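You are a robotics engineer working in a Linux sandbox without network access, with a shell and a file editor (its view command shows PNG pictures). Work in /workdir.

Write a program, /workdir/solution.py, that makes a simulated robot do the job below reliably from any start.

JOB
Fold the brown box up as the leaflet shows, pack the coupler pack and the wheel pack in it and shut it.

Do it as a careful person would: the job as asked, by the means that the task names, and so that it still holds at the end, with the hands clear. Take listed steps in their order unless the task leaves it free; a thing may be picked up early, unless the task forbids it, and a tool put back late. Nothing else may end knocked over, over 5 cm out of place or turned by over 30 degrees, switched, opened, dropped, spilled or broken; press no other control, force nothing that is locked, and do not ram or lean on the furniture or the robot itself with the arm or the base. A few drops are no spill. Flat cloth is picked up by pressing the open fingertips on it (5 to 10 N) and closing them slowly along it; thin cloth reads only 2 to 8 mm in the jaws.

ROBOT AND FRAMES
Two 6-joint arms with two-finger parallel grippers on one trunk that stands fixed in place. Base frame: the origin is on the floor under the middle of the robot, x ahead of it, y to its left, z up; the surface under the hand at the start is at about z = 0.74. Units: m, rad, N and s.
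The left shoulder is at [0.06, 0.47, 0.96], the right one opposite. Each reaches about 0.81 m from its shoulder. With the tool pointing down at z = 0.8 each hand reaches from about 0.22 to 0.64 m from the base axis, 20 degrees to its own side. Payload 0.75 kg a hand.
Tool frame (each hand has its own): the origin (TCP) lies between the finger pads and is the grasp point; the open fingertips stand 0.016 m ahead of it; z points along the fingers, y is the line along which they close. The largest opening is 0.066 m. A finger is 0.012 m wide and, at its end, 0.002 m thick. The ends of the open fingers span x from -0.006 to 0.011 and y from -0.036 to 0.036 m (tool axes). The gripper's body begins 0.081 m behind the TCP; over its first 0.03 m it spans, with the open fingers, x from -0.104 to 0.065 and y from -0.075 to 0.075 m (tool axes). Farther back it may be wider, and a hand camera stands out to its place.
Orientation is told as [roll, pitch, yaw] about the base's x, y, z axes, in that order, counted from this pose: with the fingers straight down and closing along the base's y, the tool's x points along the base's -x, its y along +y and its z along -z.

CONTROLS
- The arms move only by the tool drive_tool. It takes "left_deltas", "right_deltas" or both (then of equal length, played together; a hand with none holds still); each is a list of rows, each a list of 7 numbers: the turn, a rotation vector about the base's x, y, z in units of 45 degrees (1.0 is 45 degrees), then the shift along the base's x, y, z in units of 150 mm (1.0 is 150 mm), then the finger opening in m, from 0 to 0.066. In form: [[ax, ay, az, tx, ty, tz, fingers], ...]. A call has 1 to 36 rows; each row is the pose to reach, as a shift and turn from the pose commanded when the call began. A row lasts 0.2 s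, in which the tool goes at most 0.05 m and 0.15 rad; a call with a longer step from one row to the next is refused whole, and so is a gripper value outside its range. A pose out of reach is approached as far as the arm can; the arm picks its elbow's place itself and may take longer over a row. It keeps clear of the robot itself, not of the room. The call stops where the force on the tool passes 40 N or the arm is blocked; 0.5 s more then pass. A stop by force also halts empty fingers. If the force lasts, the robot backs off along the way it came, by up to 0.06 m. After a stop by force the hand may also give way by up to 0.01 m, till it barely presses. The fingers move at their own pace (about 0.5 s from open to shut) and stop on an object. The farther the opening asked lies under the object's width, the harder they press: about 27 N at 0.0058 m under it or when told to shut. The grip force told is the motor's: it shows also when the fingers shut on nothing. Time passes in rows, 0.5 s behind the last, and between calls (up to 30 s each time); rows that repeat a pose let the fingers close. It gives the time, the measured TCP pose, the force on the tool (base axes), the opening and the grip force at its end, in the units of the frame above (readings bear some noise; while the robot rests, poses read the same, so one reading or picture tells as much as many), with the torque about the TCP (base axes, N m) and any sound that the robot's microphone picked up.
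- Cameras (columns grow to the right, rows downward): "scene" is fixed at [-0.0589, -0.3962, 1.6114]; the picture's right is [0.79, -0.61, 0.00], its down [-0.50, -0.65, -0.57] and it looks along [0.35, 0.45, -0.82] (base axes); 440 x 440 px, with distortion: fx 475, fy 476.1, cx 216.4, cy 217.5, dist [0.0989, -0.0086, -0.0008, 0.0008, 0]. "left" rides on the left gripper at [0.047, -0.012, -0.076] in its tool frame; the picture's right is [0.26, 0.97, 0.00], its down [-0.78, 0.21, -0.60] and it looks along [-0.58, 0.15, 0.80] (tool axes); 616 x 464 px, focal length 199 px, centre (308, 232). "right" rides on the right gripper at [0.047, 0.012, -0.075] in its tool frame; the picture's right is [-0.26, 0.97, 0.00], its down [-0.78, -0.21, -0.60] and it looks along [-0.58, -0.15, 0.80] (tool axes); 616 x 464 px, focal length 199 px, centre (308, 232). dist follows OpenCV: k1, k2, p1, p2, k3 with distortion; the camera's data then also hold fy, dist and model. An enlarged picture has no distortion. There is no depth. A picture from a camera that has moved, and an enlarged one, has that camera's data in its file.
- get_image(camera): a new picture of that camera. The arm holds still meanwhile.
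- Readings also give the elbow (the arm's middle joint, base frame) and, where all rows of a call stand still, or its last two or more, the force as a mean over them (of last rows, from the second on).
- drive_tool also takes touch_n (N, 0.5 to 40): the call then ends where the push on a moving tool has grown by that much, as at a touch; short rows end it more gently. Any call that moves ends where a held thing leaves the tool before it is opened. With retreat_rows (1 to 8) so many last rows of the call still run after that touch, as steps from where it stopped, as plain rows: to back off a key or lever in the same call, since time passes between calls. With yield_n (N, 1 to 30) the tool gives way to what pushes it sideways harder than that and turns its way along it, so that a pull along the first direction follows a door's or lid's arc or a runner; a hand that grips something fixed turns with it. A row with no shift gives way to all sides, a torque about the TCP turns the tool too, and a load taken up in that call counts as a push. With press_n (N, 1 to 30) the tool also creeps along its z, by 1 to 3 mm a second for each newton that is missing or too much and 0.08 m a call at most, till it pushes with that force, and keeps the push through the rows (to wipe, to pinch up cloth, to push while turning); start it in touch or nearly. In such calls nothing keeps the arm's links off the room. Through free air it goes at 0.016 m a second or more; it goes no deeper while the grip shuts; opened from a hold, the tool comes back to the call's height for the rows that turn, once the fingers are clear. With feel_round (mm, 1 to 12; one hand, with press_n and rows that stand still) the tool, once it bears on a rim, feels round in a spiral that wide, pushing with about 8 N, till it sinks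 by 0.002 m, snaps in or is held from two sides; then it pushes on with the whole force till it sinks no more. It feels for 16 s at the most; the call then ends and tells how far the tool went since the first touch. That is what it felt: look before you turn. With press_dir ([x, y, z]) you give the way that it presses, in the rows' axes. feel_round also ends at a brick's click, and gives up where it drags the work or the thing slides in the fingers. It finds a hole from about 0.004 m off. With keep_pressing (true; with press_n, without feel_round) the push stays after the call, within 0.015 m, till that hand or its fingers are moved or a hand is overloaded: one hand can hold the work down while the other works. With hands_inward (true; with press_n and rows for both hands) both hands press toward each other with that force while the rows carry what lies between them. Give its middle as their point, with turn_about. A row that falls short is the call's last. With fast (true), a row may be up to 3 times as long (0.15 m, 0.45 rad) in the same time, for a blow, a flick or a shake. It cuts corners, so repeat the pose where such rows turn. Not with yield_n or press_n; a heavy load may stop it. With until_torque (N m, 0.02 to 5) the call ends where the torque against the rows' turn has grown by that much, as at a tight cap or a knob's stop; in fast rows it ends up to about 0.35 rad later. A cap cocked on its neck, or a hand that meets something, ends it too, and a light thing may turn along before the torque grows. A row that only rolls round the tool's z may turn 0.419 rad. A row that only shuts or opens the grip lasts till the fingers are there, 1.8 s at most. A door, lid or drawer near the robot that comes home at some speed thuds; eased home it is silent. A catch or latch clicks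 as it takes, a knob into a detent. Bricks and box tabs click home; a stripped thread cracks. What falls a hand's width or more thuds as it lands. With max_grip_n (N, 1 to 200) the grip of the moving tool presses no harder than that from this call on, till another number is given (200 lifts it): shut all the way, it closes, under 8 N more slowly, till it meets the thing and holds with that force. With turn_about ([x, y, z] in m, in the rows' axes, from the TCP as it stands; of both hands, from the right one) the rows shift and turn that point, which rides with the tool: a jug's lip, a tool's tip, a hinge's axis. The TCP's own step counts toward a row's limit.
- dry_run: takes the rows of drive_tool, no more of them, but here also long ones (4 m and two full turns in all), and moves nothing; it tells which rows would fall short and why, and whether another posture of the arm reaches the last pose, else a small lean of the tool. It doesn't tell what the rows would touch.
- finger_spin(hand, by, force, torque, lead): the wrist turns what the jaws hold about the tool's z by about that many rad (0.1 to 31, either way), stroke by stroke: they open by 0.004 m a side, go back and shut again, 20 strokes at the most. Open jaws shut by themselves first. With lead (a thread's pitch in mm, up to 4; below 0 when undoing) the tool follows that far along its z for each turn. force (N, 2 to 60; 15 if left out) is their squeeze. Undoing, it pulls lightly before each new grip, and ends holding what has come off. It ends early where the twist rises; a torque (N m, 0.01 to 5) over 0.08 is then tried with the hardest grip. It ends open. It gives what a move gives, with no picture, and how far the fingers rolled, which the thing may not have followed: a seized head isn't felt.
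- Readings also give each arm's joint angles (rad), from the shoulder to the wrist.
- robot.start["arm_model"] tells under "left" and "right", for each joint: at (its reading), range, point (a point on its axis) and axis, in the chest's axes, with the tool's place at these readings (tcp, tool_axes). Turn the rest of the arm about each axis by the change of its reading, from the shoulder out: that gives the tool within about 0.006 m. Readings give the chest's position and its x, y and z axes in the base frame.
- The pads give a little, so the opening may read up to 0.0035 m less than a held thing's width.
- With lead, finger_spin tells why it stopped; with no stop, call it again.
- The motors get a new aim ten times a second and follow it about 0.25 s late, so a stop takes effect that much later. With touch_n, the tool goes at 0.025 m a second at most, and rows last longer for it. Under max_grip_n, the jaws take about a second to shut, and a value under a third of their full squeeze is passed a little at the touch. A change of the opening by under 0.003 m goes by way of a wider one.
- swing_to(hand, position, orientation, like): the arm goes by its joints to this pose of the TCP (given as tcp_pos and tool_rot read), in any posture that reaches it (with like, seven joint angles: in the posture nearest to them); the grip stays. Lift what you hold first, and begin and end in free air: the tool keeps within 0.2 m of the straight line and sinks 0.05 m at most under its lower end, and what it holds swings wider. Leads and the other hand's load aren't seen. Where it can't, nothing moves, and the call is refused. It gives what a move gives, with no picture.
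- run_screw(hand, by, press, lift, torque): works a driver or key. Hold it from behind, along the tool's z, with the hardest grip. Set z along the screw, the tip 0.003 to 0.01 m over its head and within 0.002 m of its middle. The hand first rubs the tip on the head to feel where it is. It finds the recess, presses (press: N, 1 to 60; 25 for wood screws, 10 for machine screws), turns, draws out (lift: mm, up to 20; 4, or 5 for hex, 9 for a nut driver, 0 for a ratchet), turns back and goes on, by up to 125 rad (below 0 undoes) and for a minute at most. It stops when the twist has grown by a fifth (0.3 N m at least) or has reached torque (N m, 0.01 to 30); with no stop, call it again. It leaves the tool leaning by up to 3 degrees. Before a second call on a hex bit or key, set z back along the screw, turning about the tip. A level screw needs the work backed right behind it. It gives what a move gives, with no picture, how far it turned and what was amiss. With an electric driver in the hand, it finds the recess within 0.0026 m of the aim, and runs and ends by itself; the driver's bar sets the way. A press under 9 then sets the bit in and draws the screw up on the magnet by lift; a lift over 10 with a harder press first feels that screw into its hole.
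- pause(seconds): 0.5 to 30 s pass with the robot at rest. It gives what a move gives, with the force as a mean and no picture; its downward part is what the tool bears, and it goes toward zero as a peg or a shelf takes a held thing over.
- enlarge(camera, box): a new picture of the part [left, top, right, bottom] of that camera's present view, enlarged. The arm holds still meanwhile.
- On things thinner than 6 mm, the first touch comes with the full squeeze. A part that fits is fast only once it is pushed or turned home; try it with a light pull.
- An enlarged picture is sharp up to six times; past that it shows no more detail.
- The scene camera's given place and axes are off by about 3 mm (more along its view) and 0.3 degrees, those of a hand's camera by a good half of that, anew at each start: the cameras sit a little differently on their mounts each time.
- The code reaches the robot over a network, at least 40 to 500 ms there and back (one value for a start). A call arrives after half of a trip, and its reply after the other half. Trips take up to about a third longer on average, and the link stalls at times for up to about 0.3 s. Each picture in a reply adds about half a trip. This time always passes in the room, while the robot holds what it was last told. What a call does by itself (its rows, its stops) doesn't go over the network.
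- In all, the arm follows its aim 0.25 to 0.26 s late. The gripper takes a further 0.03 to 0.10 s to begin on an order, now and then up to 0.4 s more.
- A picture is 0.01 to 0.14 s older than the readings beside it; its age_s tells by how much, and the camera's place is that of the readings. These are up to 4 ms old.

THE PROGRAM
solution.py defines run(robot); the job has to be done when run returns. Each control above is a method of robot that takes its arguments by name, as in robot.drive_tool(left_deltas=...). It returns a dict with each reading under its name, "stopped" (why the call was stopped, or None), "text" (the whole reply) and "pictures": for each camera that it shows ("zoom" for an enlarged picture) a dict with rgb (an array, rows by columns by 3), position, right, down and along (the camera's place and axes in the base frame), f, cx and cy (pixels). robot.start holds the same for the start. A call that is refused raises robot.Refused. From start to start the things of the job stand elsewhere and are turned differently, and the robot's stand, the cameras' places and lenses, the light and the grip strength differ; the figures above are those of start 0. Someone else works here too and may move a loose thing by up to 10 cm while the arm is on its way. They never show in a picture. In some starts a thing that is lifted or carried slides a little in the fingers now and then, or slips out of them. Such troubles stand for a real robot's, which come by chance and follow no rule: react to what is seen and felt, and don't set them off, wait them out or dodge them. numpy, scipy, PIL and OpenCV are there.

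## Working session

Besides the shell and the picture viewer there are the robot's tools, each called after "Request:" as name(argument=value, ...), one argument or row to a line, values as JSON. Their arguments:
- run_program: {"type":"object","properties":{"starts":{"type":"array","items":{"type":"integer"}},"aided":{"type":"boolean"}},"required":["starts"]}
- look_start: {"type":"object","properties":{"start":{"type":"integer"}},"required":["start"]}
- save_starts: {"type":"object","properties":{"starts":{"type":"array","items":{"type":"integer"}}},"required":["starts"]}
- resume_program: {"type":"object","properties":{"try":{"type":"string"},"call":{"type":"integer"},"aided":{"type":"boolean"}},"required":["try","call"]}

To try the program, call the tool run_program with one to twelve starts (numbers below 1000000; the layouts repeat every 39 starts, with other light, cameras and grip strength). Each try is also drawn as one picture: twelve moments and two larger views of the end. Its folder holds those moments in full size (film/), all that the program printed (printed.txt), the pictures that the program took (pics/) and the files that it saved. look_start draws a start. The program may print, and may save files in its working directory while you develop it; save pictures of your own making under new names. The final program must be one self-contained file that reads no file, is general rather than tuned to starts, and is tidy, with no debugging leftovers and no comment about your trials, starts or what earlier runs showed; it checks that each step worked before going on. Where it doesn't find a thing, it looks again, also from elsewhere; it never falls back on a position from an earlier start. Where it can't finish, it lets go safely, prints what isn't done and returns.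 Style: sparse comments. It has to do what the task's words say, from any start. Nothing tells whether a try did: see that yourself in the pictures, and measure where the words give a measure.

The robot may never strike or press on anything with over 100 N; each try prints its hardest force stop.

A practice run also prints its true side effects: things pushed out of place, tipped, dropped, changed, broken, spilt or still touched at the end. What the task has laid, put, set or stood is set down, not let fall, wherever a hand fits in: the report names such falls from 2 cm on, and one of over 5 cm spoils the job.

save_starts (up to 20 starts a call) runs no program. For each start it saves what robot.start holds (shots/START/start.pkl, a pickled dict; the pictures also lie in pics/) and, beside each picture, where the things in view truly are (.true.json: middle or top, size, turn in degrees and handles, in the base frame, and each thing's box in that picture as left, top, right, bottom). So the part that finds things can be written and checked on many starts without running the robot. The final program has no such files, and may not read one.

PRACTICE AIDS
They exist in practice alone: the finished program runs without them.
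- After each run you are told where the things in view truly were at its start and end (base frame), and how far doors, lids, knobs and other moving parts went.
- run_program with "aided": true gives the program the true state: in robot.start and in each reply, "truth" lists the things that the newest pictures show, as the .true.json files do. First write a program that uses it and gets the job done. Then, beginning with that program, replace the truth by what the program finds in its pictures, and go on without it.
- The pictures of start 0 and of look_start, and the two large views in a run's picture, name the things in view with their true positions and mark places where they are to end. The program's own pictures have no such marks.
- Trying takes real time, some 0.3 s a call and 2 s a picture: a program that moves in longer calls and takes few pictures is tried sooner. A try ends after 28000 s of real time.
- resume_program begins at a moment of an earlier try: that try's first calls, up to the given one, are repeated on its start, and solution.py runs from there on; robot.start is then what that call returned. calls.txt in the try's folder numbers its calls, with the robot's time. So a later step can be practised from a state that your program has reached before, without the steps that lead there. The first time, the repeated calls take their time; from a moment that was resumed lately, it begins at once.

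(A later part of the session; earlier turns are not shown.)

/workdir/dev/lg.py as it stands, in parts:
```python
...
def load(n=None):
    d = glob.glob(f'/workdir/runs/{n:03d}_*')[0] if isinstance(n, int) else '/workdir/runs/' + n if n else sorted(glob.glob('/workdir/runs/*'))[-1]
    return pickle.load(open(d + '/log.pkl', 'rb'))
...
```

```bash
cd /workdir; cat dev/box.py
```

```text
TABLE = 0.74
SIDE_U, EAR_V, FRONT_V, BACK_V, LID_V, WING_U, FLAP_V = 96.6, 65.7, -69.2, 69.1, 120.1, 92.0, 248.1


def both_halves(half):
    return half + [(-u, v) for u, v in half[::-1]]


def cut_blank():
    """name: (parent, point on the crease, outward direction, outline); mm, v toward the lid."""
    panels = {
        'floor': (None, (0, 0), (1, 0), both_halves([(SIDE_U, FRONT_V), (SIDE_U, BACK_V)])),
        'front': ('floor', (0, FRONT_V), (0, -1), both_halves([(97.5, -120.2), (97.5, FRONT_V)])),
        'top': ('front', (0, -120.2), (0, -1), both_halves([(93.2, -126.9), (93.5, -120.2)])),
        'inner': ('top', (0, -126.9), (0, -1),
                  both_halves([(37, -174), (37, -177), (70, -177), (70, -174), (91, -174), (93.2, -126.9)])),
        'back': ('floor', (0, BACK_V), (0, 1), both_halves([(96.3, BACK_V), (96.3, LID_V)])),
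        'lid': ('back', (0, LID_V), (0, 1), both_halves([(WING_U, LID_V), (WING_U, FLAP_V)])),
        'flap': ('lid', (0, FLAP_V), (0, 1), both_halves([(86.5, FLAP_V), (75, 290)])),
    }
    for s, name in ((1, 'far'), (-1, 'near')):
        def flip(points, e=1):
            return [(s * u, e * v) for u, v in points][::s * e]
        panels[name + ' side'] = ('floor', (s * SIDE_U, 0), (s, 0),
                                  flip([(SIDE_U, -EAR_V), (146.8, -EAR_V), (146.8, EAR_V), (SIDE_U, EAR_V)]))
        for e, end in ((-1, ' front ear'), (1, ' back ear')):
            panels[name + end] = (name + ' side', (0, e * EAR_V), (0, e),
                                  flip([(99.5, EAR_V), (145, EAR_V), (145, 104), (135.5, 124), (99.5, 124)], e))
        panels[name + ' wing'] = ('lid', (s * WING_U, 0), (s, 0),
                                  flip([(WING_U, 127), (104, 131), (118, 144), (134.5, 173), (134.5, 224), (WING_U, 241)]))
    return panels


PANELS = cut_blank()
CORNERS = [np.array([(*p, z) for p in panel[3] for z in (0, 3)]) * MM for panel in PANELS.values()]
FLANK = {1: 'far', -1: 'near'}


class Box:
    """Where the box lies and how far each crease is bent. Its u axis always points away from the robot."""

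    def __init__(self, x, y, yaw, mirror):
        self.place, self.mirror = np.array([x, y, yaw], float), mirror
        self.angle = dict.fromkeys(PANELS, 0.0)

    def axes(self):
        return turn(Z, self.place[2]) * [1, self.mirror, 1]

    def world(self, p):
        return np.asarray(p) * MM @ self.axes().T + [*self.place[:2], TABLE]

    def local(self, p):
        return (np.asarray(p) - [*self.place[:2], TABLE]) @ self.axes() / MM

    def tool(self, R):
        return self.axes() @ R * [1, self.mirror, 1]

    def frames(self, bent=()):
        out, angle = {None: (np.eye(3), np.zeros(3))}, {**self.angle, **dict(bent)}
        for name, (parent, at, way, _) in PANELS.items():
            R0, t0 = out[parent]
            R, at = turn((way[1], -way[0], 0), rad(angle[name])), np.array([*at, 1.5])
            out[name] = R0 @ R, t0 + R0 @ (at - R @ at)
        return out

    def placed(self):
        R, t = zip(*list(self.frames().values())[1:])
        return self.axes() @ R, self.world(t)

    def slabs(self):
        return [corners @ R.T + t for corners, R, t in zip(CORNERS, *self.placed())]

    def moved(self, place):
        box = Box(*place, self.mirror)
        box.angle.update(self.angle)
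        return box

    def clasp(self, name, spot, heading, roll, bent=()):
        """The pose of a hand that has a panel between its jaws; spot and heading as on the flat blank."""
        R, t = self.frames(bent)[name]
        return R @ [*spot, 1.5] + t, R @ aim(heading, 90, roll)


class Hand:
    """An arm steered in the box's frame, in mm."""

    def __init__(self, arm, box):
        self.arm, self.box = arm, box

    def pose(self, planned=False):
        p, R = self.arm.pose(self.arm.goal if planned else None)
        return self.box.local(p), self.box.axes().T @ R * [1, self.box.mirror, 1]

    def error(self):
        return self.pose()[0] - self.pose(True)[0]

    def follows(self, path):
        """Whether the arm can pass through these poses without changing posture."""
        try:
            q = np.array([self.arm.solve(self.box.world(p), self.box.tool(R), 1) for p, R in path])
        except Trouble:
            return False
        return np.all(abs(np.diff(q, axis=0)) < 1.5) and np.all(abs(q[:, 5]) < 2.85)

    def hold(self, n=1, grip=None, force=None):
        self.arm.hold(n, grip if grip is None else min(grip * MM, OPEN), force if force is None else self.box.axes() @ force)
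        return self

    def line(self, p, R=None, step=20, grip=None, force=None):
        self.hold(0, grip, force)
        self.arm.line(self.box.world(p), R if R is None else self.box.tool(R), step * MM)
        return self

    def shift(self, by, **how):
        return self.line(self.pose(True)[0] + by, **how)

    def trace(self, path, **how):
        for p, R in path:
            self.line(p, R, **how)
        return self

    def back(self, by):
        return self.shift(-by * self.pose(True)[1][:, 2])

    def rise(self, z=85, grip=None):
        p = self.pose(True)[0]
        return self.line([p[0], p[1], z], grip=grip, force=(0, 0, 0)) if p[2] < z - 3 else self

    def over(self, p, R, grip=None, z=85):
        """Travel above the work to a point over p."""
        self.rise(z).hold(0, grip)
        self.arm.swing(self.box.world([p[0], p[1], max(z, p[2])]), self.box.tool(R), 1)
        return self

    def press(self, p, R, force=18, grip=0):
        p = np.array(p, float)
        return self.over(p, R, grip).line(p + 10 * Z).line(p, step=4).hold(1, force=-force * Z)

    def landed(self):
        """Take the height at which the fingers came to rest as the planned one; tells the difference."""
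        p, R = self.pose(True)
        by = (self.pose()[0] - p) * Z
        self.arm.goal = self.arm.was = self.arm.solve(self.box.world(p + by), self.box.tool(R))
        return by
```

```bash
cd /workdir; cat dev/eye.py
```

```text
def sample_blank():
    """Points along all panel edges with their directions, and a map of the flat blank with one panel number per mm."""
    rim, label = [], np.full((520, 320), -1, np.int16)
    for k, (_, _, _, outline) in enumerate(PANELS.values()):
        outline = np.array(outline, float)
        cv2.fillPoly(label, [np.int32(np.round(outline + LABEL_ORIGIN))], k)
        sense = np.sign(cv2.contourArea(np.float32(outline), True))
        for a, b in zip(outline, np.roll(outline, -1, 0)):
            n = int(norm(b - a) / 6)
            rim += [(k, *(a + (b - a) * (i + 0.5) / n), 1.5, *(sense * (b - a) / norm(b - a)), 0) for i in range(n) if n > 1]
    rim = np.array(rim)
    return rim[:, 0].astype(int), rim[:, 1:4], rim[:, 4:], label


def carried_by(name):
    return [NAMES.index(name)] + [k for child in NAMES if PANELS[child][0] == name for k in carried_by(child)]


NAMES, LABEL_ORIGIN = list(PANELS), np.array([160, 200])
RIM_PANEL, RIM_POINT, RIM_ALONG, LABEL = sample_blank()
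CELL = 0.005
GROUND = np.dstack([*np.meshgrid(np.arange(0.05, 0.85, CELL), np.arange(-0.7, 0.7, CELL)), np.full((280, 160), TABLE)])
PLAY = np.array([0.6e-3] * 3 + [3e-3] * 3)
FINGERTIPS = {'left': [((243, 172), (0.85, -0.53), (8.4, -33.3, 12)), ((378, 208), (-0.55, -0.83), (7.8, 32.6, 12))],
              'right': [((373, 172), (-0.85, -0.53), (7.5, 34.0, 12)), ((238, 208), (0.55, -0.83), (6.7, -33.0, 12))]}


def unit(v):
    return v / norm(v, axis=-1, keepdims=True)


def dot(a, b):
    return np.sum(a * b, -1)


def read(image, pixels):
    pixels = np.float32(pixels)
    return cv2.remap(image, pixels.reshape(len(pixels), -1, 2), None, cv2.INTER_LINEAR).reshape(pixels.shape[:-1] + image.shape[2:])


class View:
    """A picture, the place of its camera, and a map that is 1 on card, -1 on the table and 0 where it is too dark to tell."""

    def __init__(self, picture, arm=None):
        self.rgb, self.f, self.centre = picture['rgb'], picture['f'], np.array([picture['cx'], picture['cy']]) - 0.5
        if 'dist' in picture:
            lens, ideal = [np.array([[self.f, 0, self.centre[0]], [0, f, self.centre[1]], [0, 0, 1]]) for f in (picture['fy'], self.f)]
            self.rgb = cv2.undistort(self.rgb, lens, np.array(picture['dist'], float), None, ideal)
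        self.given = np.array(picture['position']), exp(log(np.c_[picture['right'], picture['down'], picture['along']]))
        self.arm, self.play = arm, np.zeros(6)
        if arm:
            self.q = arm.q
            p, R = chain(arm.side, arm.q)[:2]
            self.given = R.T @ (self.given[0] - p), R.T @ self.given[1]
        self.seat()
        r, g, b = cv2.split(cv2.GaussianBlur(np.float32(self.rgb), (0, 0), 0.8) + 1)
        self.light = np.maximum(r, g)
        grey = (g > 70) & (g < 245) & (r < 1.35 * b)
        self.cast = np.median(r[grey] / b[grey]) if grey.any() else 1.0
        self.brown = r - 1.22 * self.cast * b
        self.card = np.clip((self.brown - 6) / 10, 0, 1) * (g > 0.42 * r) - np.clip(-self.brown / 10, 0, 1) * np.clip(g / 25 - 2, 0, 1)

    def seat(self):
        eye, axes = self.given
        if self.arm:
            p, R = self.arm.pose(self.q)
            eye, axes = p + R @ (eye + self.arm.mount - TIP), R @ exp(self.arm.model[SQUINT]) @ axes
        self.eye, self.axes = eye + self.play[:3], exp(self.play[3:]) @ axes

    def lever(self):
        """How the camera shifts and turns with each number of the arm's model."""
        _, R, P, A = chain(self.arm.side, self.q)
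        joints = np.c_[np.cross(A, self.eye - P), A].T
        return np.c_[joints, joints * gravity(self.arm.side, self.q), np.eye(6, 3), np.eye(6, 3, -3) @ R]

    def project(self, points):
        d = (points - self.eye) @ self.axes
        return np.where(d[..., 2:] > 0.01, self.f * d[..., :2] / np.maximum(d[..., 2:], 0.01) + self.centre, -999)

    def ray(self, pixel):
        return unit(self.axes @ [*(pixel - self.centre), self.f])

    def shadow(self, points, z=TABLE):
        """Where the lines of sight through these points meet a level plane."""
        return self.eye + (points - self.eye) * (z - self.eye[2]) / np.minimum(points[..., 2:] - self.eye[2], -0.01)


def measure_mount(views):
    """How far a hand's camera sits from its given place, from where it sees the open fingertips."""
    light, H, b = np.max([view.light for view in views], 0), 0, 0
    for at, way, tip in FINGERTIPS[views[0].arm.side]:
        patch = cv2.resize(cv2.getRectSubPix(light, (40, 40), at), None, fx=4, fy=4, interpolation=cv2.INTER_CUBIC)
        dark = (np.argwhere(patch < np.mean(np.percentile(patch, [5, 70])))[:, ::-1] - 79.5) / 4
        pixel = at + dark[dark @ way > np.max(dark @ way) - 7].mean(0)
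        for view in views:
            ray = view.given[1] @ view.axes.T @ view.ray(pixel)
            across = np.eye(3) - np.outer(ray, ray)
            H, b = H + across, b + across @ (np.array(tip) * MM - view.given[0])
    return np.linalg.solve(H, b)


def fill(shape, polygons):
    mask = np.zeros(shape, np.uint8)
    for polygon in polygons:
        cv2.fillConvexPoly(mask, cv2.convexHull(np.int32(np.clip(polygon, -9999, 9999) * 16)), 1, cv2.LINE_8, 4)
    return mask


def search(views, box, yaws, within=9.0):
    """The place on the table at which the box's outline explains the views best, and its score."""
    maps = [read(view.card, view.project(GROUND)) for view in views]
    near, best = norm(GROUND[..., :2] - box.place[:2], axis=-1) < within, (-np.inf, box.place)
    for yaw in yaws:
        slabs, score = box.moved([*box.place[:2], yaw]).slabs(), 0
        for view, seen in zip(views, maps):
            mask = fill((161, 161), [(view.shadow(slab)[:, :2] - box.place[:2]) / CELL + 80 for slab in slabs])
            score += cv2.filter2D(seen, -1, np.float32(2.0 * mask - cv2.dilate(mask, np.ones((11, 11)))), borderType=cv2.BORDER_CONSTANT)
        if score[near].max() > best[0]:
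            best = score[near].max(), np.r_[GROUND[near][score[near].argmax(), :2], yaw]
    return best


def outline(view, box):
    """Edge points in sight: panel, place, outward direction across the line of sight, and whether no card lies behind."""
    R, t = box.placed()
    along, face = np.einsum('nij,nj->ni', R[RIM_PANEL], RIM_ALONG), R[RIM_PANEL, :, 2]
    out = np.cross(along, face) * box.mirror
    points = np.einsum('nij,nj->ni', R[RIM_PANEL], RIM_POINT * MM) + t[RIM_PANEL]
    sight = points - view.eye
    points -= 1.5 * MM * face * np.sign(dot(out, sight) * dot(face, sight))[:, None]
    across = unit(np.cross(along, sight))
    across *= np.sign(dot(across, out))[:, None]
    rays, eye = (points + 4 * MM * across - view.eye) @ R, (view.eye - t)[:, None] @ R
    depth = (1.5 * MM - eye[..., 2]) / np.where(rays[..., 2] == 0, 1e-9, rays[..., 2])
    spot = np.int32(np.clip((eye + depth[..., None] * rays)[..., :2] / MM + LABEL_ORIGIN + 0.5, 0, [319, 519]))
    gap = (np.where(LABEL[spot[..., 1], spot[..., 0]] == np.arange(len(R))[:, None], depth, 99).min(0) - 1) * norm(sight, axis=1)
    keep = gap > 0.008
    return RIM_PANEL[keep], points[keep], across[keep], gap[keep] > 1


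def probes(view, points, across):
    """Pixels of edge points, the edges' outward normals in the picture, and pixels per metre along these."""
    pixels = view.project(points)
    normal = unit((across @ view.axes)[:, :2])
    return pixels, normal, np.maximum(dot(view.project(points + 1e-4 * across) - pixels, normal) / 1e-4, 1)


def gaps(view, box, reach):
    """How far the card's edges against the table lie outside the expected ones; nan where there is none within reach."""
    panel, points, across, free = outline(view, box)
    pixels, normal, scale = probes(view, points, across)
    steps = np.arange(-int(reach * 1600) - 8, int(reach * 1600) + 9) / 2
    lines = pixels[:, None] + normal[:, None] * steps[:, None]
    card, brown = read(view.card, lines), read(view.brown, lines)
    fall = brown[:, 5:-7] - brown[:, 7:-5]
    peak = (fall >= np.roll(fall, 1, 1)) & (fall > np.roll(fall, -1, 1)) & (card[:, :-12] > 0.3) & (card[:, 12:] < -0.3)
    peak[:, [0, -1]] = False
    k = np.argmax(peak * fall * np.exp(-(steps[6:-6] / steps[-1]) ** 2), 1)
    a, b, c = [fall[np.arange(len(k)), k + i] for i in (-1, 0, 1)]
    gap = np.where(peak.any(1), steps[k + 6] + 0.25 * (c - a) / np.maximum(2 * b - a - c, 1e-6), np.nan) / scale
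    middle = len(steps) // 2
    keep = free & (peak.any(1) | (abs(card[:, middle - 6] * card[:, middle + 6]) > 0.5))
    return panel[keep], points[keep], across[keep], gap[keep]


def fit(views, box, names=(), reaches=(14, 9, 6, 4, 3, 3), arms=()):
    """Adjust the box's place, the named creases and the given arms' models to the edges; tells the share that agrees."""
    spread = np.r_[0.02, 0.02, 0.1, [0.2] * len(names), np.tile(SPREAD, len(arms))]
    n, first = len(spread), 3 + len(names)
    for reach in np.array(reaches) * MM:
        H, b, parts, agree = np.diag(spread ** -2.0), np.zeros(n), [], []
        b[first:] = np.ravel([(NOMINAL - arm.model) / SPREAD ** 2 for arm in arms])
        R, t = box.placed()
        for view in views:
            panel, points, across, gap = gaps(view, box, reach)
            J = np.zeros((len(gap), n + 6))
            J[:, :2], J[:, 2] = across[:, :2], np.cross(points - box.world(0 * Z), across)[:, 2]
            for column, name in enumerate(names, 3):
                k, (_, at, way, _) = NAMES.index(name), PANELS[name]
                swing = np.cross(R[k] @ [way[1], -way[0], 0] * box.mirror, points - R[k] @ [*at, 1.5] * MM - t[k])
                J[:, column] = np.isin(panel, carried_by(name)) * dot(swing, across)
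            J[:, n:] = -np.c_[across, np.cross(points - view.eye, across)]
            if view.arm in arms:
                column = first + len(SPREAD) * arms.index(view.arm)
                J[:, column:column + len(SPREAD)] = J[:, n:] @ view.lever()
            weight = np.nan_to_num(1 / (1 + (3 * gap / reach) ** 2)) / (1.5 * MM + reach / 10) ** 2
            A, g = J.T @ (J * weight[:, None]), J.T @ (weight * np.nan_to_num(gap))
            part = np.linalg.solve(A[n:, n:] + np.diag(PLAY ** -2.0), np.c_[A[n:, :n], g[n:] - view.play / PLAY ** 2])
            H += A[:n, :n] - A[:n, n:] @ part[:, :n]
            b += g[:n] - A[:n, n:] @ part[:, n]
            parts.append(part)
            agree += list(abs(gap) < 2.5 * MM)
        step = np.linalg.solve(H, b)
        box.place = box.place + step[:3]
        for name, by in zip(names, step[3:]):
            box.angle[name] += deg(by)
        for arm, by in zip(arms, step[first:].reshape(-1, len(SPREAD))):
            arm.model = arm.model + by
        for view, part in zip(views, parts):
            view.play = view.play + part[:, n] - part[:, :n] @ step
            view.seat()
    return sum(agree) / max(len(agree), 60)


def overlap(views, box):
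    slabs = box.slabs()
    return sum(float(np.vdot(fill(view.card.shape, [view.project(slab) for slab in slabs]), view.card)) for view in views)
```

```bash
cd /workdir; cat dev/job.py
```

```text
def tipped(R, out, angle):
    """Tool axes turned the way a panel that points along `out` turns as it folds."""
    return turn(np.cross(out, Z), rad(angle)) @ R


def polar(out, angle, r):
    return r * (out * np.cos(rad(angle)) + Z * np.sin(rad(angle)))


def ear(s, e):
    return FLANK[s] + (' front ear' if e < 0 else ' back ear')


def on_strip(front, over, r=47.1):
    """A point of the inner wall, from the foot of the front wall."""
    return polar(-Y, front, 51) + polar(-Y, front + over / 2, 6.7) + polar(-Y, front + over, r)


def between(points, step):
    points = np.array(points, float)
    return np.vstack([np.linspace(a, b, int(np.max(abs(b - a)) / step) + 2)[1:] for a, b in zip(points, points[1:])])


class Job:
    def __init__(self, robot):
        self.rig = Rig(robot)

    def take_sides(self, box):
        self.box = box
        self.rear, self.fore = [Hand(arm, box) for arm in self.rig.arms[::box.mirror]]

    def go(self, **how):
        if not self.rig.go(**how):
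            raise Trouble('a hand was stopped on its way')

    def park(self, *hands):
        hands = hands or (self.fore, self.rear)
        for hand in hands:
            if hand is self.fore:
                hand.over((0, -110, 130), aim(90, 30), 66)
            else:
                hand.over((0, 190, 130), aim(-90, 30), 66)
        self.go()
        for hand in hands:
            hand.arm.trim()

    def raise_side(self, s, push):
        """Press one fingertip on a side's free edge, carry it up and bend the side well past upright."""
        out, hand, angle = s * X, self.fore, self.box.angle[FLANK[s] + ' side']
        R = tipped(aim(90, 12 + 10 * s), out, -7)
        centre = np.array([s * SIDE_U, -25, 0]) - polar(out, -7, 33)
        under = np.clip(50 * np.sin(rad(angle)), 0, 11)

        def tip(a):
            return centre + (polar(out, a, 50.2) - np.interp(a, [50, 85], [under, 11]) * Z if a < 90 else polar(out, a, 39))
        start = tip(angle) + 8 * out
        hand.over(start, R, 66).line(start + 14 * Z).line(start + 2 * Z, step=4)
        if under < 10:
            hand.hold(1, force=-3 * Z)
            self.go()
            centre += hand.landed() + 2 * Z
            hand.line(tip(angle), step=3, force=-8 * out - 2 * Z).hold(3).hold(2, force=-8 * out - 14 * Z)
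            self.go()
            bent = hand.error() @ out
            for angle in np.linspace(angle, 30, 16)[1:]:
                hand.line(tip(angle), force=-push * out)
            self.go()
            self.peek(hand)
            if hand.error() @ out < bent - 8:
                return
        for a in np.linspace(angle, 152, 15)[1:]:
            hand.line(tip(a), force=polar(out, a + 90, 1 + a / 45) - np.interp(a, [30, 80], [push * (under < 10), 0]) * out)
        hand.hold(1, force=polar(out, 235, 9))
        self.peek(hand)
        self.rig.call('pause', seconds=10)
        hand.line(tip(110), force=(0, 0, 0)).line(tip(70))

    def fold_side(self, s):
        for push in (7, 7, 8.5, 6, 8.5, 7):
            if self.box.angle[FLANK[s] + ' side'] > 80:
                return
            self.rear.press((-s * 45, 42, 7), aim(-90, 30, 180), 20, grip=40)
            self.go()
            self.raise_side(s, push)
            self.park(self.fore)
            self.park(self.rear)
            self.look()

    def fold_ear(self, s, e):
        hand = self.fore if e < 0 else self.rear
        hinge = np.array([s * SIDE_U, e * EAR_V, 26])
        for heading in (-90 * e, 90 * e):
            path = [(hinge + turn(Z, rad(a)) @ Y * 34 * e, aim(heading + a, 0)) for a in np.linspace(0, (147 + 4 * e) * s * e, 16)]
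            if hand.follows(path):
                break
        p, R = path[0]
        lean = 40 * np.cos(rad(self.box.angle[FLANK[s] + ' side'])) * s * X
        hand.over(p + lean, R, 36).line(p + lean).line(p, grip=0).hold(2)
        for p, R in path:
            hand.line(p, R)
        self.peek(hand)
        self.rig.call('pause', seconds=6)
        for p, R in path[:8:-1]:
            hand.line(p, R)
        hand.hold(2, grip=30).rise()
        self.rig.sync()

    def fold_ears(self):
        for e in (-1, 1):
            hand, other = (self.fore, self.rear) if e < 0 else (self.rear, self.fore)
            other.press((0, 190, 5) if e < 0 else (0, -150, 5), aim(90 * e, 30), grip=66)
            self.go()
            for s in (1, -1):
                self.fold_ear(s, e)
            self.park()
            self.look()

    def rock(self, e, by):
        """Hold the box by a side and tip it over its front or back crease, so that the wall there stays raised."""
        hand, other = (self.fore, self.rear) if e < 0 else (self.rear, self.fore)
        other.over((0, -e * 330, 200), aim(90 * e, 20))
        hinge, R = e * BACK_V * Y, aim(-90 * e, 3)
        p = np.array([-SIDE_U, e * 22, 10])
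        hand.over(p, R, 30).line(p)
        self.go()
        hand.hold(2, grip=0)
        path = [(hinge + tipped(p - hinge, -e * Y, a), tipped(R, -e * Y, a)) for a in np.linspace(0, by, 10)]
        for pose in path:
            hand.line(*pose)
        self.peek(hand)
        self.zoom()
        for pose in path[::-1]:
            hand.line(*pose)
        self.go()
        hand.hold(2, grip=30).rise()

    def roll_front(self):
        """Raise the front wall with one finger, roll the inner wall over the ears and squeeze it home."""
        angle, hand = self.box.angle, self.fore
        now = np.array([angle['front'], angle['top'] + angle['inner']])

        def at(tip, lean, width=66):
            return FRONT_V * Y + tip + polar(-Y, -lean, width / 2), aim(90, lean, -90)

        def behind(front, over):
            tip = on_strip(front, over, 36) - np.interp(front + over, [30, 90], [13, 0]) * Z
            return np.maximum(tip, [0, -200, 4]), np.interp(front + over, [50, 130], [0, 22])
        tip, lean = behind(*now)
        hand.over(*at(tip - 32 * Y, lean), 66, z=110).line(*at(tip - 32 * Y, lean))
        for front, over in between([now, np.maximum(now, (50, 15)), np.maximum(now, (80, 50)), (92, 75), (92, 92)], 6):
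            hand.line(*at(*behind(front, over)), force=polar(-Y, max(front + over + 70, 170), 2.5))
        self.peek(hand)
        self.zoom()
        for w, z, lean, width, push in ((42, 48, 15, 48, 3), (39, 36, 5, 41, 6), (30, 17, 3, 31, 9)):
            hand.line(*at(w * Y + z * Z, lean, width), step=4, grip=width, force=-push * Z)
            self.peek(hand)
        for _ in range(3):
            high = hand.pose()[0][2] - 16
            if high > 1.5:
                hand.shift(-high * Z)
                self.peek(hand)
        hand.shift(-10 * Y, grip=0, force=-3 * Z).hold(2)
        self.peek(hand)
        self.zoom()
        hand.hold(2, grip=8)
        self.peek(hand)
        hand.hold(2, grip=25, force=(0, 0, 0))
        self.peek(hand)

    def fold_front(self):
        self.rear.press((0, 38, 7), aim(-90, 32, 180), grip=20)
        self.go()
        self.roll_front()
        self.park()
        self.look()

    def hold_front(self):
        p, R = (0, FRONT_V + 3.3, 16), aim(90, 0, -90)
        self.fore.over(p, R, 26).line(p)
        self.go()
        self.fore.hold(3, grip=0).hold(1, force=-8 * Z)

    def raise_back(self):
        """Tip the box so that the lid comes off the table, take the lid and stand it upright."""
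        fore, rear, hinge, held = self.fore, self.rear, FRONT_V * Y, self.fore.pose(True)

        def rocked(p, R, by):
            return hinge + tipped(p - hinge, Y, by), tipped(R, Y, by)

        def lid(back, by=0):
            p, R = self.box.clasp('lid', (0, 225), -90, 90, {'back': back, 'lid': 0})
            return rocked(p, tipped(R, Y, max(30 - back - by, 0)), by)
        start = self.box.angle['back']
        tilt = max(20 - start, 0)
        fore.trace((rocked(*held, a) for a in np.linspace(0, tilt, 6)), force=(0, 0, 0))
        p, R = lid(start, tilt)
        rear.over(p - 95 * R[:, 2], R, 66, z=130)
        self.rig.sync()
        rear.line(p)
        self.go()
        rear.hold(3, grip=0)
        for t in np.linspace(0, 1, 6):
            self.rig.sync()
            fore.line(*rocked(*held, tilt - tilt * t))
            rear.line(*lid(start + (35 - start) * t, tilt - tilt * t))
        fore.hold(1, force=-8 * Z)
        rear.trace(lid(a) for a in np.linspace(35, 94, 10)).hold(20)
        self.peek(rear)
        rear.trace(lid(a) for a in np.linspace(94, 43, 8)).hold(2, grip=50).back(95)

    def fold_wing(self, s):
        hand, name = self.rear, FLANK[s] + ' wing'

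        def at(a):
            return self.box.clasp(name, (s * 126, 209), -90 - s * np.interp(a, [60, 145], [0, 28]), -90 * s, {name: a})
        start = max(self.box.angle[name], 20)
        p, R = at(self.box.angle[name])[0], at(start)[1]
        hand.over(p - 100 * R[:, 2], R, 50).line(p)
        self.go()
        hand.hold(2, grip=0).trace(at(a) for a in np.linspace(start, 160, 15))
        self.peek(hand)
        self.zoom((0, 150, 80))
        self.rig.call('pause', seconds=6)
        hand.trace(at(a) for a in np.linspace(160, 98, 7)).hold(2, grip=30).back(100)

    def fold_flap(self, to):
        hand, angle = self.rear, self.box.angle

        def at(back, flap):
            return self.box.clasp('flap', (0, 270), -90, 90, {'back': back, 'flap': flap})
        now = angle['back'], angle['flap']
        p, R = at(*now)
        hand.over(p - 50 * R[:, 2], R, 50).line(p)
        self.go()
        hand.hold(2, grip=0).trace(at(*a) for a in between([now, (20, to)], 8))
        self.peek(hand)
        self.zoom((0, 150, 80))
        self.rig.call('pause', seconds=3)
        hand.trace(at(*a) for a in between([(20, to), (now[0] - 3, to - 52)], 8)).hold(2, grip=40).back(50)

    def let_go_front(self):
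        self.fore.hold(2, force=(0, 0, 0))
        self.go()
        self.fore.hold(2, grip=26).rise()

    def shut_lid(self):
        """Carry the lid over with one finger while the other backs the box; the front hand tucks the flap in."""
        fore, rear, angle = self.fore, self.rear, self.box.angle

        def behind(along, back, lid):
            R, t = self.box.frames({'back': back, 'lid': lid})['lid']
            p = R @ [0, LID_V + along, 0] + t
            lean = min(deg(np.arccos(np.clip((BACK_V + 2 - p[1]) / 66, 0, 1))), 48)
            return p - polar(-Y, lean, 34), aim(-90, lean, 90)

        def before(lid, flap):
            R, t = self.box.frames({'back': 90, 'lid': lid, 'flap': flap})['flap']
            return R @ [0, FLAP_V + 22, -3] + t
        fore.press((0, FRONT_V + 3, 58), aim(90, 40), 12, grip=66)
        start = 112, angle['back'] - 10, angle['lid']
        p, R = behind(*start)
        rear.over(p + 50 * Y, R, 66, z=170).line(p + 50 * Y).line(p)
        self.zoom((0, 80, 60))
        rear.trace(behind(*a) for a in between([start, (112, 62, 10), (56, 75, 10), (56, 91, 35), (56, 91, 52)], 8))
        self.zoom((0, 80, 60))
        fore.hold(1, force=(0, 0, 0)).shift((0, -5, 6)).line((0, -105, 72)).line(before(62, 60) - 25 * Y)
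        self.rig.sync()
        rear.line(*behind(56, 91, 62), step=4)
        self.zoom((0, 0, 60), 0.14)
        self.peek(fore)
        for flap in np.linspace(60, 112, 6):
            fore.line(before(62, flap), force=(flap - 60) / 12 * Y)
        self.zoom((0, 0, 60), 0.14)
        self.peek(fore)
        for lid in np.linspace(62, 76, 7):
            fore.line(before(lid, 112))
            rear.line(*behind(56, 91, lid))
        self.zoom((0, 0, 60), 0.14)
        self.peek(fore)
        fore.shift((0, -25, 10), force=(0, 0, 0))
        for lid in np.linspace(76, 90, 7):
            rear.line(*behind(56, 91, lid), force=-6 * Z)
        self.zoom((0, 0, 60), 0.14)
        self.peek(fore)
        fore.press((0, -45, 58), aim(90, 35), 15, grip=66)
        self.peek(fore)
        self.rig.call('pause', seconds=10)

    def carry(self, hand, pack, to):
        p = self.box.local([*pack[:2], TABLE]) + 4 * Z
        heading = deg(pack[2] - self.box.place[2]) * self.box.mirror
        R = min((aim(heading + k, 0) for k in (0, 180)), key=lambda R: abs(hand.arm.options(self.box.world(p), self.box.tool(R))[0][5]))
        hand.over(p, R, 66, z=170).line(p + 40 * Z)
        self.peek(hand)
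        hand.line(p, step=10)
        self.go()
        hand.hold(3, grip=0)
        self.peek(hand)
        to = np.array([*to, 7])
        R = min((aim(k, 0) for k in (90, -90)), key=lambda R: abs(hand.arm.options(self.box.world(to), self.box.tool(R))[0][5] - hand.arm.q[5]))
        hand.over(to, R, z=170 if hand is self.rear else 75).line(to + 15 * Z)
        self.peek(hand)
        hand.line(to, step=4).hold(1, force=-3 * Z)
        self.peek(hand)
        hand.hold(2, grip=57, force=(0, 0, 0)).rise()

    def slide(self, x, y, yaw):
        """Press on both ends of the blank and slide it over the table."""
        spots = [(self.fore, (0, -100, 5), aim(90, 20)), (self.rear, (0, 180, 5), aim(-90, 20))]
        for hand, p, R in spots:
            hand.press(p, R, force=8)
        self.go()
        old, new = self.box.place, np.array([x, y, yaw])
        n = int(max(norm((new - old)[:2]) / 0.008, abs(new - old)[2] / 0.04)) + 1
        for t in np.arange(1, n + 1) / n:
            self.box.place = old + (new - old) * t
            for hand, p, R in spots:
                hand.line(p, R)
        self.go()
        self.park()
        self.look()
```

```bash
cd /workdir; cat dev/dbg.py dev/main.py dev/build.py dev/lg.py dev/w.sh dev/mock.py
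```

```text
import sys, pickle, time, traceback, base64, zlib, io
np.set_printoptions(precision=1, suppress=True, linewidth=200)
LOG, TRUTH, NOTES, SNAP = [], {}, [], {}
TN = {'far side': 'right side', 'near side': 'left side', 'far front ear': 'right front ear', 'near front ear': 'left front ear', 'far back ear': 'right back ear', 'near back ear': 'left back ear', 'front': 'front wall', 'top': 'wall top', 'inner': 'inner wall', 'back': 'back wall', 'lid': 'lid', 'far wing': 'right lid wing', 'near wing': 'left lid wing', 'flap': 'lid flap'}
SHORT = {k: ''.join(w[0] for w in k.split()) if ' ' in k else k for k in TN}
LAST = {}
JOB = []
def say(*a):
    NOTES.append(' '.join(str(x) for x in a))
def true_box(T):
    b = T.get('brown box')
    if not b: return None
    m = 1 if abs(b['yaw']) < 90 else -1
    box = Box(*b['centre'][:2], wrap(rad(b['yaw'] + 90 - 90 * m)), m)
    box.seen = set(); A, Bw = [np.array([0, 0, 1.5])], [b['centre']]
    ts = {}
    for k, n in TN.items():
        if m < 0: n = n.replace('right', '#').replace('left', 'right').replace('#', 'left')
        t = TRUTH.get('brown box ' + n)
        if t: box.angle[k] = t['now']
        if 'brown box ' + n in T: box.seen.add(k); ts[k] = t
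    for sg, n in FLANK.items():
        for e in (-1, 1):
            if ear(sg, e) in ts and n + ' side' not in ts:
                p = box.local(ts[ear(sg, e)]['pivot']); box.angle[n + ' side'] = deg(np.arctan2(p[2] - 1.5, sg * p[0] - SIDE_U)); box.seen.add(n + ' side')
    F = box.frames()
    for k, t in ts.items():
        if 'ear' not in k and (PANELS[k][0] == 'floor' or PANELS[k][0] in ts):
            R, o = F[PANELS[k][0]]; A.append(R @ [PANELS[k][1][0], 184.1 if 'wing' in k else PANELS[k][1][1], 1.5] + o); Bw.append(t['pivot'])
    if len(A) > 3 and not b['tilt']:
        a, w = box.world(A)[:, :2], np.array(Bw)[:, :2]; a0, w0 = a - a.mean(0), w - w.mean(0)
        box.place[2] += np.clip((a0[:, 0] * w0[:, 1] - a0[:, 1] * w0[:, 0]).sum() / (a0 ** 2).sum(), -0.009, 0.009)
        box.place[:2] += np.clip((w - box.world(A)[:, :2]).mean(0), -0.0005, 0.0005)
    box.tilt = b['tilt']
    return box
def truth_line(reply):
    T = {t['name']: t for t in reply.get('truth', [])}
    TRUTH.update(T)
    b = true_box(T)
    if not b: return ''
    LAST['box'] = b
    ch = [k for k in TN if k in b.seen and abs(b.angle[k] - LAST.get(k, 0)) > 1.2]
    LAST.update({k: b.angle[k] for k in ch})
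    return f"{b.place[0] * 1000:.0f} {b.place[1] * 1000:.0f} {deg(b.place[2]):.1f} " + (f't{b.tilt} ' if b.tilt else '') + ' '.join(f'{SHORT[k]}={b.angle[k]:.0f}' for k in ch)
_call = Rig.call
def call(self, name, **args):
    r = _call(self, name, **args)
    LOG.append((name, args, r, {a.side: {k: v for k, v in vars(a).items() if k != 'rows'} for a in self.arms}))
    odd = [l[:130] for l in r['text'].split('\n') if not l.startswith(('left_', 'right_', 'chest', 'clock', 'taken', 'stops so far')) and 'joints allow' not in l]
    f = lambda v: ','.join(f'{x:.0f}' for x in v)
    if r['pictures']:
        say(' ', len(LOG) + BASE, 'pic', args['camera'][0], truth_line(r))
    elif odd or name != 'pause' and len(args.get('left_deltas', args.get('right_deltas', []))) < 36:
        say(len(LOG) + BASE, f"t{r.get('clock'):.0f}", *[f"{a.side[0]}: e {f((a.pose()[0] - a.pose(a.goal)[0]) * 1000)} F {f(a.felt)} w{a.width * 1000:.1f}/{r[a.side + '_grasp_force']:.0f}" + (' BRANCH' if abs(a.q - a.goal).max() > 0.6 else '') for a in self.arms if a.side + '_deltas' in args], *odd)
    return r
Rig.call = call
def snapshot(job):
    SNAP[len(LOG) + BASE] = pickle.dumps(([{k: v for k, v in vars(a).items()} for a in job.rig.arms], vars(job.box), {k: v for k, v in vars(job).items() if k not in ('rig', 'box', 'fore', 'rear')}, {k: v for k, v in LAST.items() if k != 'box'}, TRUTH))
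def mark(job, name):
    job.go(); job.rig.call('pause', seconds=0.5); snapshot(job); say('== MARK', name, len(LOG) + BASE)
def peek(self, hand):
    self.go()
    self.rig.call('get_image', camera=hand.arm.side if hand else 'scene')
Job.peek = peek
def true_look(self, *hands):
    self.go()
    for h in hands or (self.fore, self.rear):
        self.peek(h)
        if type(self.rig.robot).__name__ != 'Mock':
            self.box.place = LAST['box'].place; self.box.angle.update({k: LAST['box'].angle[k] for k in LAST['box'].seen})
        else:
            fr = sys._getframe(1); who = fr.f_code.co_name
            self.box.angle.update({'fold_side': {FLANK[fr.f_locals.get('s', 1)] + ' side': 90}, 'main': dict(front=15)}.get(who, {}))
def zoom(job, p=(0, 30, 30), r=0.2):
    job.go()
    c = job.scene; d = job.box.world(p) - c['position']; z = d @ c['along']
    u, v, k = c['cx'] + c['f'] * (d @ c['right']) / z, c['cy'] + c['f'] * (d @ c['down']) / z, c['f'] * r / z
    job.rig.call('enlarge', camera='scene', box=[int(max(0, u - k)), int(max(0, v - k)), int(min(440, u + k)), int(min(440, v + k))])
Job.zoom = zoom
def run(robot):
    job = Job(robot); JOB.append(job)
    try:
        if STATE:
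            arms, box, rest, last, truth = pickle.loads(zlib.decompress(base64.b64decode(STATE)))
            for a, d in zip(job.rig.arms, arms): vars(a).update(d)
            b = Box(0, 0, 0, 1); vars(b).update(box); job.take_sides(b); vars(job).update(rest); LAST.update(last); TRUTH.update(truth)
        else:
            say(truth_line(robot.start))
            job.scene = {k: v for k, v in robot.start['pictures']['scene'].items() if k != 'rgb'}
        main(job)
    except Exception as e:
        tb = traceback.extract_tb(e.__traceback__)
        say('Traceback', ' '.join(f'{f.name}:{f.lineno}' for f in tb), '|', ([f.line for f in tb if f.name not in ('line', 'solve', 'swing', 'over', 'press', 'shift', 'rise', 'go')] or [''])[-1], '|', repr(e), *[a.goal.round(2).tolist() for a in job.rig.arms])
    pickle.dump(LOG, open('log.pkl', 'wb')); pickle.dump(SNAP, open('snap.pkl', 'wb'))
    open('notes.txt', 'w').write('\n'.join(NOTES) + '\n')
def start1(job):
    L, R = job.rig.arms
    L.model = np.r_[-0.0086, -0.0135, 0.0005, 0.0183, 0.0012, 0.0028, 0, 0, 0.0045, 0, 0, 0, 0.0041, -0.0033, -0.002, 0, 0, 0]
    R.model = np.r_[-0.0085, -0.0049, -0.013, 0.0221, 0.0285, 0.0211, 0, 0, 0.007, 0, 0, 0, 0.0074, 0.0027, -0.001, 0, 0, 0]
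    b = LAST['box']; job.take_sides(Box(*b.place, b.mirror))
SURVEY = [((0, -140, 230), 0, 0, 0), ((0, -140, 200), 90, 15, 0), ((-20, -120, 170), 165, 0, 0), ((-70, -160, 150), 120, -15, 0),
          ((60, -120, 110), 50, 20, 0), ((-30, -130, 110), 90, 35, -90)]
def main(job):
    rig = job.rig; job.box = tb = LAST['box']
    y = np.clip(tb.world((0, 58, 0))[1], -0.05, 0.05)
    hands = [Hand(arm, Box(0.37, y, 0, -int(SIGN[arm.side]))) for arm in rig.arms]
    for p, *how in SURVEY:
        for h in hands: h.over(p, aim(*how), 66)
        for h in hands: job.peek(h)
    for h, n in zip(hands, ('coupler pack', 'wheel pack')):
        h.over(h.box.local([*TRUTH[n]['centre'][:2], TABLE + 0.11]) - 10 * X, aim(0, 0))
    for h in hands: job.peek(h)
    job.peek(None)
#!/usr/bin/env python3
"""build.py [run:call]  -> solution.py from parts + dev/main.py, then mock"""
import sys, pickle, base64, zlib, os, glob
os.chdir('/workdir')
src = ''.join(open(f'dev/{n}.py').read() for n in ('arm', 'box', 'eye', 'job', 'dbg') if os.path.exists(f'dev/{n}.py'))
state, base, arg = '', 0, sys.argv[1] if len(sys.argv) > 1 else '1'
if ':' in arg:
    d, k = arg.split(':'); base = int(k); d = glob.glob(f'runs/{int(d):03d}_*')[0] if d.isdigit() else 'runs/' + d
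    state = base64.b64encode(zlib.compress(pickle.load(open(d + '/snap.pkl', 'rb'))[base])).decode()
    arg = d.split('start')[1]; print('resume', d, base)
open('solution.py', 'w').write(src + f'BASE = {base}\nSTATE = {state!r}\n' + open('dev/main.py').read())
if '-n' not in sys.argv: os.system(f'python3 dev/mock.py {int(arg) % 39}')
import pickle, glob, sys, os
exec(''.join(open(f'/workdir/dev/{n}.py').read() for n in ('arm', 'box', 'eye', 'job', 'dbg') if os.path.exists(f'/workdir/dev/{n}.py')))
def load(n=None):
    d = glob.glob(f'/workdir/runs/{n:03d}_*')[0] if isinstance(n, int) else '/workdir/runs/' + n if n else sorted(glob.glob('/workdir/runs/*'))[-1]
    return pickle.load(open(d + '/log.pkl', 'rb'))
def arm_at(e, side):
    a = Arm.__new__(Arm); vars(a).update(e[3][side]); return a

import json
from mont import mont
def shot(k):
    st = pickle.load(open(f'/workdir/shots/{k}/start.pkl', 'rb'))
    return st, {t['name']: t for f in glob.glob(f'/workdir/shots/{k}/pics/*.true.json') for t in json.load(open(f))['things']}
def draw(view, box, k=1, crop=False):
    im = cv2.resize(view.rgb, None, fx=k, fy=k, interpolation=cv2.INTER_CUBIC)
    def dots(P, c):
        for p in view.project(P): cv2.circle(im, tuple(np.int32(((p + .5) * k - .5) * 16)), 16, c, -1, cv2.LINE_AA, 4)
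    _, P0, _, free = outline(view, box); dots(P0[~free], (0, 255, 255)); dots(P0[free], (128, 128, 255))
    _, P, _, g = gaps(view, box, 0.003); ok = abs(g) < 0.0025; dots(P[ok], (0, 0, 255)); dots(P[~ok], (255, 0, 0))
    if crop:
        p = view.project(P0) * k; a, b = np.int32(np.maximum(p.min(0) - 10, 0)), np.int32(p.max(0) + 10); im = im[a[1]:b[1], a[0]:b[0]]
    return im
#!/bin/bash
N=300 /workdir/dev/v.sh "$@" | grep -v "pic . [-0-9. ]*$" | grep -v "^[0-9]* t[0-9]*\( [lr]: e -\?[0-3],-\?[0-3],-\?[0-3] F [-0-9]*,[-0-9]*,-[0-9] w6[56]../0\)*$"
import sys, pickle, os, json, glob, numpy as np
from scipy.spatial import cKDTree
os.makedirs('/tmp/mock', exist_ok=True)
S = {}; exec(compile(open('/workdir/solution.py').read(), '/workdir/solution.py', 'exec'), S)
src = sys.argv[1] if len(sys.argv) > 1 else '1'
start = pickle.load(open(f'/workdir/shots/{src}/start.pkl', 'rb'))
start['truth'] = sum([json.load(open(f))['things'] for f in glob.glob(f'/workdir/shots/{src}/pics/*.true.json')], [])
os.chdir('/tmp/mock')
def blk(x0, x1, y, d0, d1):
    return np.array(np.meshgrid(*[np.linspace(a, b, int(abs(b - a) / 11) + 2) for a, b in ((x0, x1), (-y, y), (-d0, -d1))])).reshape(3, -1).T
BODY = np.vstack([blk(-30, 22, 75, 92, 120), blk(-117, -70, 21, 108, 152), blk(-70, -30, 20, 130, 150), blk(38, 62, 25, 86, 108), blk(-38, 22, 22, 120, 160), blk(-35, 35, 35, 160, 235)])
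def cloud(a, q, w):
    p, R = a.pose(q); f = [(x * (4 + 0.39 * min(d, 62)), s * (w * 500 + t * (2 + 0.37 * min(d, 62))), -d) for d in range(15, 91, 12) for x in (-1, 0, 1) for s in (-1, 1) for t in (0.15, 1)]
    P = S['chain'](a.side, q)[2]
    return p + np.vstack([f, BODY]) * 1e-3 @ R.T, np.linspace(P[4], P[2], 14)
WORST = {}
def check(rig):
    n = max(len(a.rows) for a in rig.arms)
    seq = [([r[:2] for r in a.rows] + [(a.goal, a.grip)] * n)[:n] for a in rig.arms]
    who = [f.name for f in S['traceback'].extract_stack() if f.filename.endswith('solution.py') and f.name not in ('run', 'go', 'main', 'peek', 'true_look', 'look')]
    ln = [f.lineno for f in S['traceback'].extract_stack() if f.filename.endswith('solution.py') and f.name not in ('run', 'go', 'peek', 'true_look', 'look')][-1]
    w = {}
    for i in range(n):
        (A, fa), (B, fb) = [cloud(a, *s[i]) for a, s in zip(rig.arms, seq)]
        ta, tb = cKDTree(A), cKDTree(B); P = np.vstack([A, B])
        v = dict(hands=min(ta.query(B)[0].min(), ta.query(fb)[0].min() - 0.035, tb.query(fa)[0].min() - 0.035) - 0.02,
                 table=P[:, 2].min() - 0.742, platform=np.maximum(P[:, 0] - 0.178, P[:, 2] - 0.86).min(),
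                 leaf55=(0.55 - (P[:, 0] - 0.36 * (P[:, 2] - 0.74)))[(P[:, 2] < 1.02) & (abs(P[:, 1]) < 0.3)].min(initial=1),
                 stretch=min(0.598 - np.linalg.norm(f[0] - S['shoulder'](a.side)) for f, a in zip((fa, fb), rig.arms)),
                 sing=(min(abs(s[i][0][4]) for s in seq) - 0.17) / 10)
        for k, x in v.items():
            if x < w.get(k, (0,))[0]: w[k] = (x, i)
    if w: WORST[f"{'/'.join(who)}:{ln} " + ' '.join(f'{k} {x * 1000:.0f}@{i}/{n}' for k, (x, i) in w.items())] = 1
go = S['Rig'].go
def go2(self, **how): check(self); return go(self, **how)
S['Rig'].go = go2
class Mock:
    Refused = RuntimeError
    mock = True
    def __init__(s): s.start = start; s.t = 0
    def reply(s):
        r = dict(start); r.update(pictures={}, text='', stopped=None, clock=round(s.t, 1))
        for a in S['JOB'][0].rig.arms:
            m = -S['SIGN'][a.side]
            r[a.side + '_joint angles'] = np.insert(a.goal * [m, 1, 1, m, 1, m], 2, 0); r[a.side + '_width'] = a.grip
        return r
    def drive_tool(s, **a):
        s.t += 0.2 * len(a.get('left_deltas', a.get('right_deltas'))) + 0.7
        return s.reply()
    def pause(s, seconds): s.t += seconds; return s.reply()
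    def get_image(s, camera, **a): return dict(pictures={camera: start['pictures'].get(camera)}, text='', truth=[])
    enlarge = get_image
m = Mock()
S['run'](m)
t = open('notes.txt').read()
print('\n'.join(WORST))
print(t[t.index('Traceback'):][-600:] if 'Traceback' in t else f'mock ok, {m.t:.0f} s')
```

```bash
cd /workdir; cat dev/v.sh dev/mont.py; ls runs | tail -12; ls runs/045_start31 runs/045_start31/pics; cat runs/045_start31/notes.txt | head -50; python3 -c "
import json;print(json.dumps(json.load(open('shots/0/pics/000_scene.true.json')))[:3000])"
```

```text
#!/bin/bash
# usage: v.sh cols size [slice]
cd /workdir; date; d=$(ls -d runs/* | tail -1); cat $d/notes.txt | tr -s ' ' | cut -c1-260 | tail -${N:-90}
python3 dev/mont.py 'pics/*[1-9]_*.png,pics/*[1-9]0_*.png,pics/[1-9]00_*.png' ${1:-4} ${2:-330} $3
import sys,glob
from PIL import Image,ImageDraw
def mont(files,cols,size,out='dev/a.png'):
    ims=[Image.open(f).convert('RGB') if isinstance(f,str) else Image.fromarray(f) for f in files]
    ims=[m.resize((int(m.width*size/m.height),size),Image.LANCZOS) for m in ims]
    w=max(m.width for m in ims); rows=-(-len(ims)//cols)
    W=Image.new('RGB',(w*cols,size*rows))
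    for i,m in enumerate(ims):
        if isinstance(files[i],str): ImageDraw.Draw(m).text((3,3),files[i].split('/')[-1][:-4],fill=(255,0,255),font_size=16)
        W.paste(m,(w*(i%cols),size*(i//cols)))
    W.save(out)
if __name__=='__main__':
    pat,cols,size=sys.argv[1],int(sys.argv[2]),int(sys.argv[3])
    d=sorted(glob.glob('runs/*'))[-1]
    fs=sorted(sum([glob.glob(p if p.startswith('runs') else d+'/'+p) for p in pat.split(',')],[]))
    if len(sys.argv)>4: fs=eval('fs['+sys.argv[4]+']') if ':' in sys.argv[4] else [fs[int(i)] for i in sys.argv[4].split(',')]
    print(len(fs)); mont(fs,cols,size)
040_start1
041_start1
042_start1
043_start1
044_start1
045_start12
045_start15
045_start16
045_start17
045_start2
045_start3
045_start31
runs/045_start31:
calls.txt
film
film.png
log.pkl
notes.txt
pics
printed.txt
snap.pkl
solution.py

runs/045_start31/pics:
000_left.json
000_left.png
000_right.json
000_right.png
000_scene.json
000_scene.png
002_left.json
002_left.png
003_right.json
003_right.png
006_left.json
006_left.png
007_right.json
007_right.png
009_left.json
009_left.png
010_right.json
010_right.png
013_left.json
013_left.png
014_right.json
014_right.png
016_left.json
016_left.png
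017_right.json
017_right.png
020_left.json
020_left.png
021_right.json
021_right.png
023_left.json
023_left.png
024_right.json
024_right.png
025_scene.json
025_scene.png
416 -182 -14.8 
1 t2 l: e -0,-0,-4 F 9,-11,3 w66.0/0 r: e 1,-1,-0 F -7,-6,-3 w66.0/0
  2 pic l 416 -182 -14.8 
  3 pic r 416 -182 -14.8 
4 t6 l: e 0,0,-5 F 8,-8,0 w66.0/0 r: e 0,-0,-1 F 8,6,2 w66.0/0
  5 pic l 416 -182 -14.8 
  6 pic r 416 -182 -14.8 
7 t9 l: e 1,-0,-5 F -7,9,-1 w66.0/0 r: e 1,-1,-1 F -6,-7,-1 w66.0/0
  8 pic l 416 -182 -14.8 
  9 pic r 416 -182 -14.8 
10 t12 l: e 1,-1,-4 F 4,-10,-1 w66.0/0 r: e -0,1,-1 F 6,8,-0 w66.0/0
  11 pic l 416 -182 -14.8 
  12 pic r 416 -182 -14.8 
13 t16 l: e 3,-2,-2 F -6,5,0 w66.0/0 r: e 1,1,-1 F -7,-5,1 w66.0/0
  14 pic l 416 -182 -14.7 
  15 pic r 416 -182 -14.7 
16 t18 l: e 0,-1,-5 F 6,-5,-3 w66.0/0 r: e -0,1,-1 F 7,5,-4 w66.0/0
  17 pic l 416 -182 -14.8 
  18 pic r 416 -182 -14.8 
19 t21 l: e -2,-0,-7 F 6,-4,-3 w66.0/0 r: e -0,4,-2 F 7,2,-4 w66.0/0
  20 pic l 416 -182 -14.8 
  21 pic r 416 -182 -14.8 
  22 pic s 416 -182 -14.8 
{"time_s": 0.0, "things": [{"name": "brown box", "centre": [0.331, -0.067, 0.741], "size": [0.193, 0.138, 0.003], "yaw": 9.0, "tilt": 0, "foot_top_z": [0.74, 0.743], "box": [210, 210, 320, 309]}, {"name": "coupler pack", "centre": [0.415, 0.407, 0.748], "size": [0.075, 0.05, 0.017], "yaw": 114.0, "tilt": 0, "foot_top_z": [0.74, 0.757], "box": [151, 99, 187, 125]}, {"name": "brown box inside", "top": [0.331, -0.065, 0.743], "size": [0.166, 0.101], "yaw": 9.0}, {"name": "wheel pack", "centre": [0.339, -0.337, 0.748], "size": [0.075, 0.05, 0.017], "yaw": 120.0, "tilt": 0, "foot_top_z": [0.74, 0.757], "box": [343, 333, 372, 370]}, {"name": "brown box inner wall", "centre": [0.354, -0.217, 0.741], "handles": [[0.357, -0.234, 0.741]], "moves":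 "turns", "axis": [-0.99, -0.15, 0.0], "pivot": [0.351, -0.192, 0.741], "now": -0.0, "shut_open": [90.0, 0.0], "box": [284, 264, 362, 344]}, {"name": "brown box wall top", "centre": [0.35, -0.189, 0.741], "moves": "turns", "axis": [-0.99, -0.15, 0.0], "pivot": [0.35, -0.186, 0.741], "now": -0.0, "shut_open": [90.0, 0.0], "box": [282, 262, 342, 328]}, {"name": "brown box front wall", "centre": [0.346, -0.161, 0.741], "moves": "turns", "axis": [-0.99, -0.15, 0.0], "pivot": [0.342, -0.135, 0.741], "now": -0.0, "shut_open": [90.0, 0.0], "box": [260, 247, 341, 328]}, {"name": "brown box right front ear", "centre": [0.466, -0.142, 0.741], "handles": [[0.466, -0.165, 0.741]], "moves": "turns", "axis": [-0.99, -0.15, 0.0], "pivot": [0.462, -0.113, 0.741], "now": -0.0, "shut_open": [90.0, 0.0], "box": [319, 232, 353, 263]}, {"name": "brown box left front ear", "centre": [0.225, -0.18, 0.741], "handles": [[0.239, -0.201, 0.741]], "moves": "turns", "axis": [-0.99, -0.15, 0.0], "pivot": [0.22, -0.151, 0.741], "now": -0.0, "shut_open": [90.0, 0.0], "box": [246, 309, 282, 343]}, {"name": "brown box right side", "centre": [0.452, -0.048, 0.741], "moves": "turns", "axis": [0.15, -0.99, 0.0], "pivot": [0.426, -0.052, 0.741], "now": 0.0, "shut_open": [90.0, 0.0], "box": [271, 198, 333, 246]}, {"name": "brown box lid", "centre": [0.303, 0.115, 0.741], "moves": "turns", "axis": [0.99, 0.15, 0.0], "pivot": [0.313, 0.052, 0.741], "now": -0.0, "shut_open": [90.0, 0.0], "box": [154, 169, 250, 250]}, {"name": "brown box lid flap", "centre": [0.29, 0.199, 0.741], "handles": [[0.288, 0.213, 0.741]], "moves": "turns", "axis": [0.99, 0.15, 0.0], "pivot": [0.293, 0.178, 0.741], "now": 0.0, "shut_open": [90.0, 0.0], "box": [146, 165, 208, 214]}, {"name": "brown box right lid wing", "centre": [0.412, 0.135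, 0.741], "handles": [[0.426, 0.15, 0.741]], "moves": "turns", "axis": [0.15, -0.99, 0.0], "pivot": [0.394, 0.129, 0.741], "now": 0.0, "shut_open": [90.0, 0.0], "box": [212, 165, 251, 197]}, {"name": "brown box back wall", "centre": [0.316, 0.027, 0.741], "moves": "turns", "axis": [0.99, 0.15, 0.0], "pivot": [0.32, 0.001, 0.741], "now": -0.0, "shut_open": [90.0, 0.0], "box": [192, 198, 269, 266]}, {"name": "brown box left side", "centre": [0.21
```

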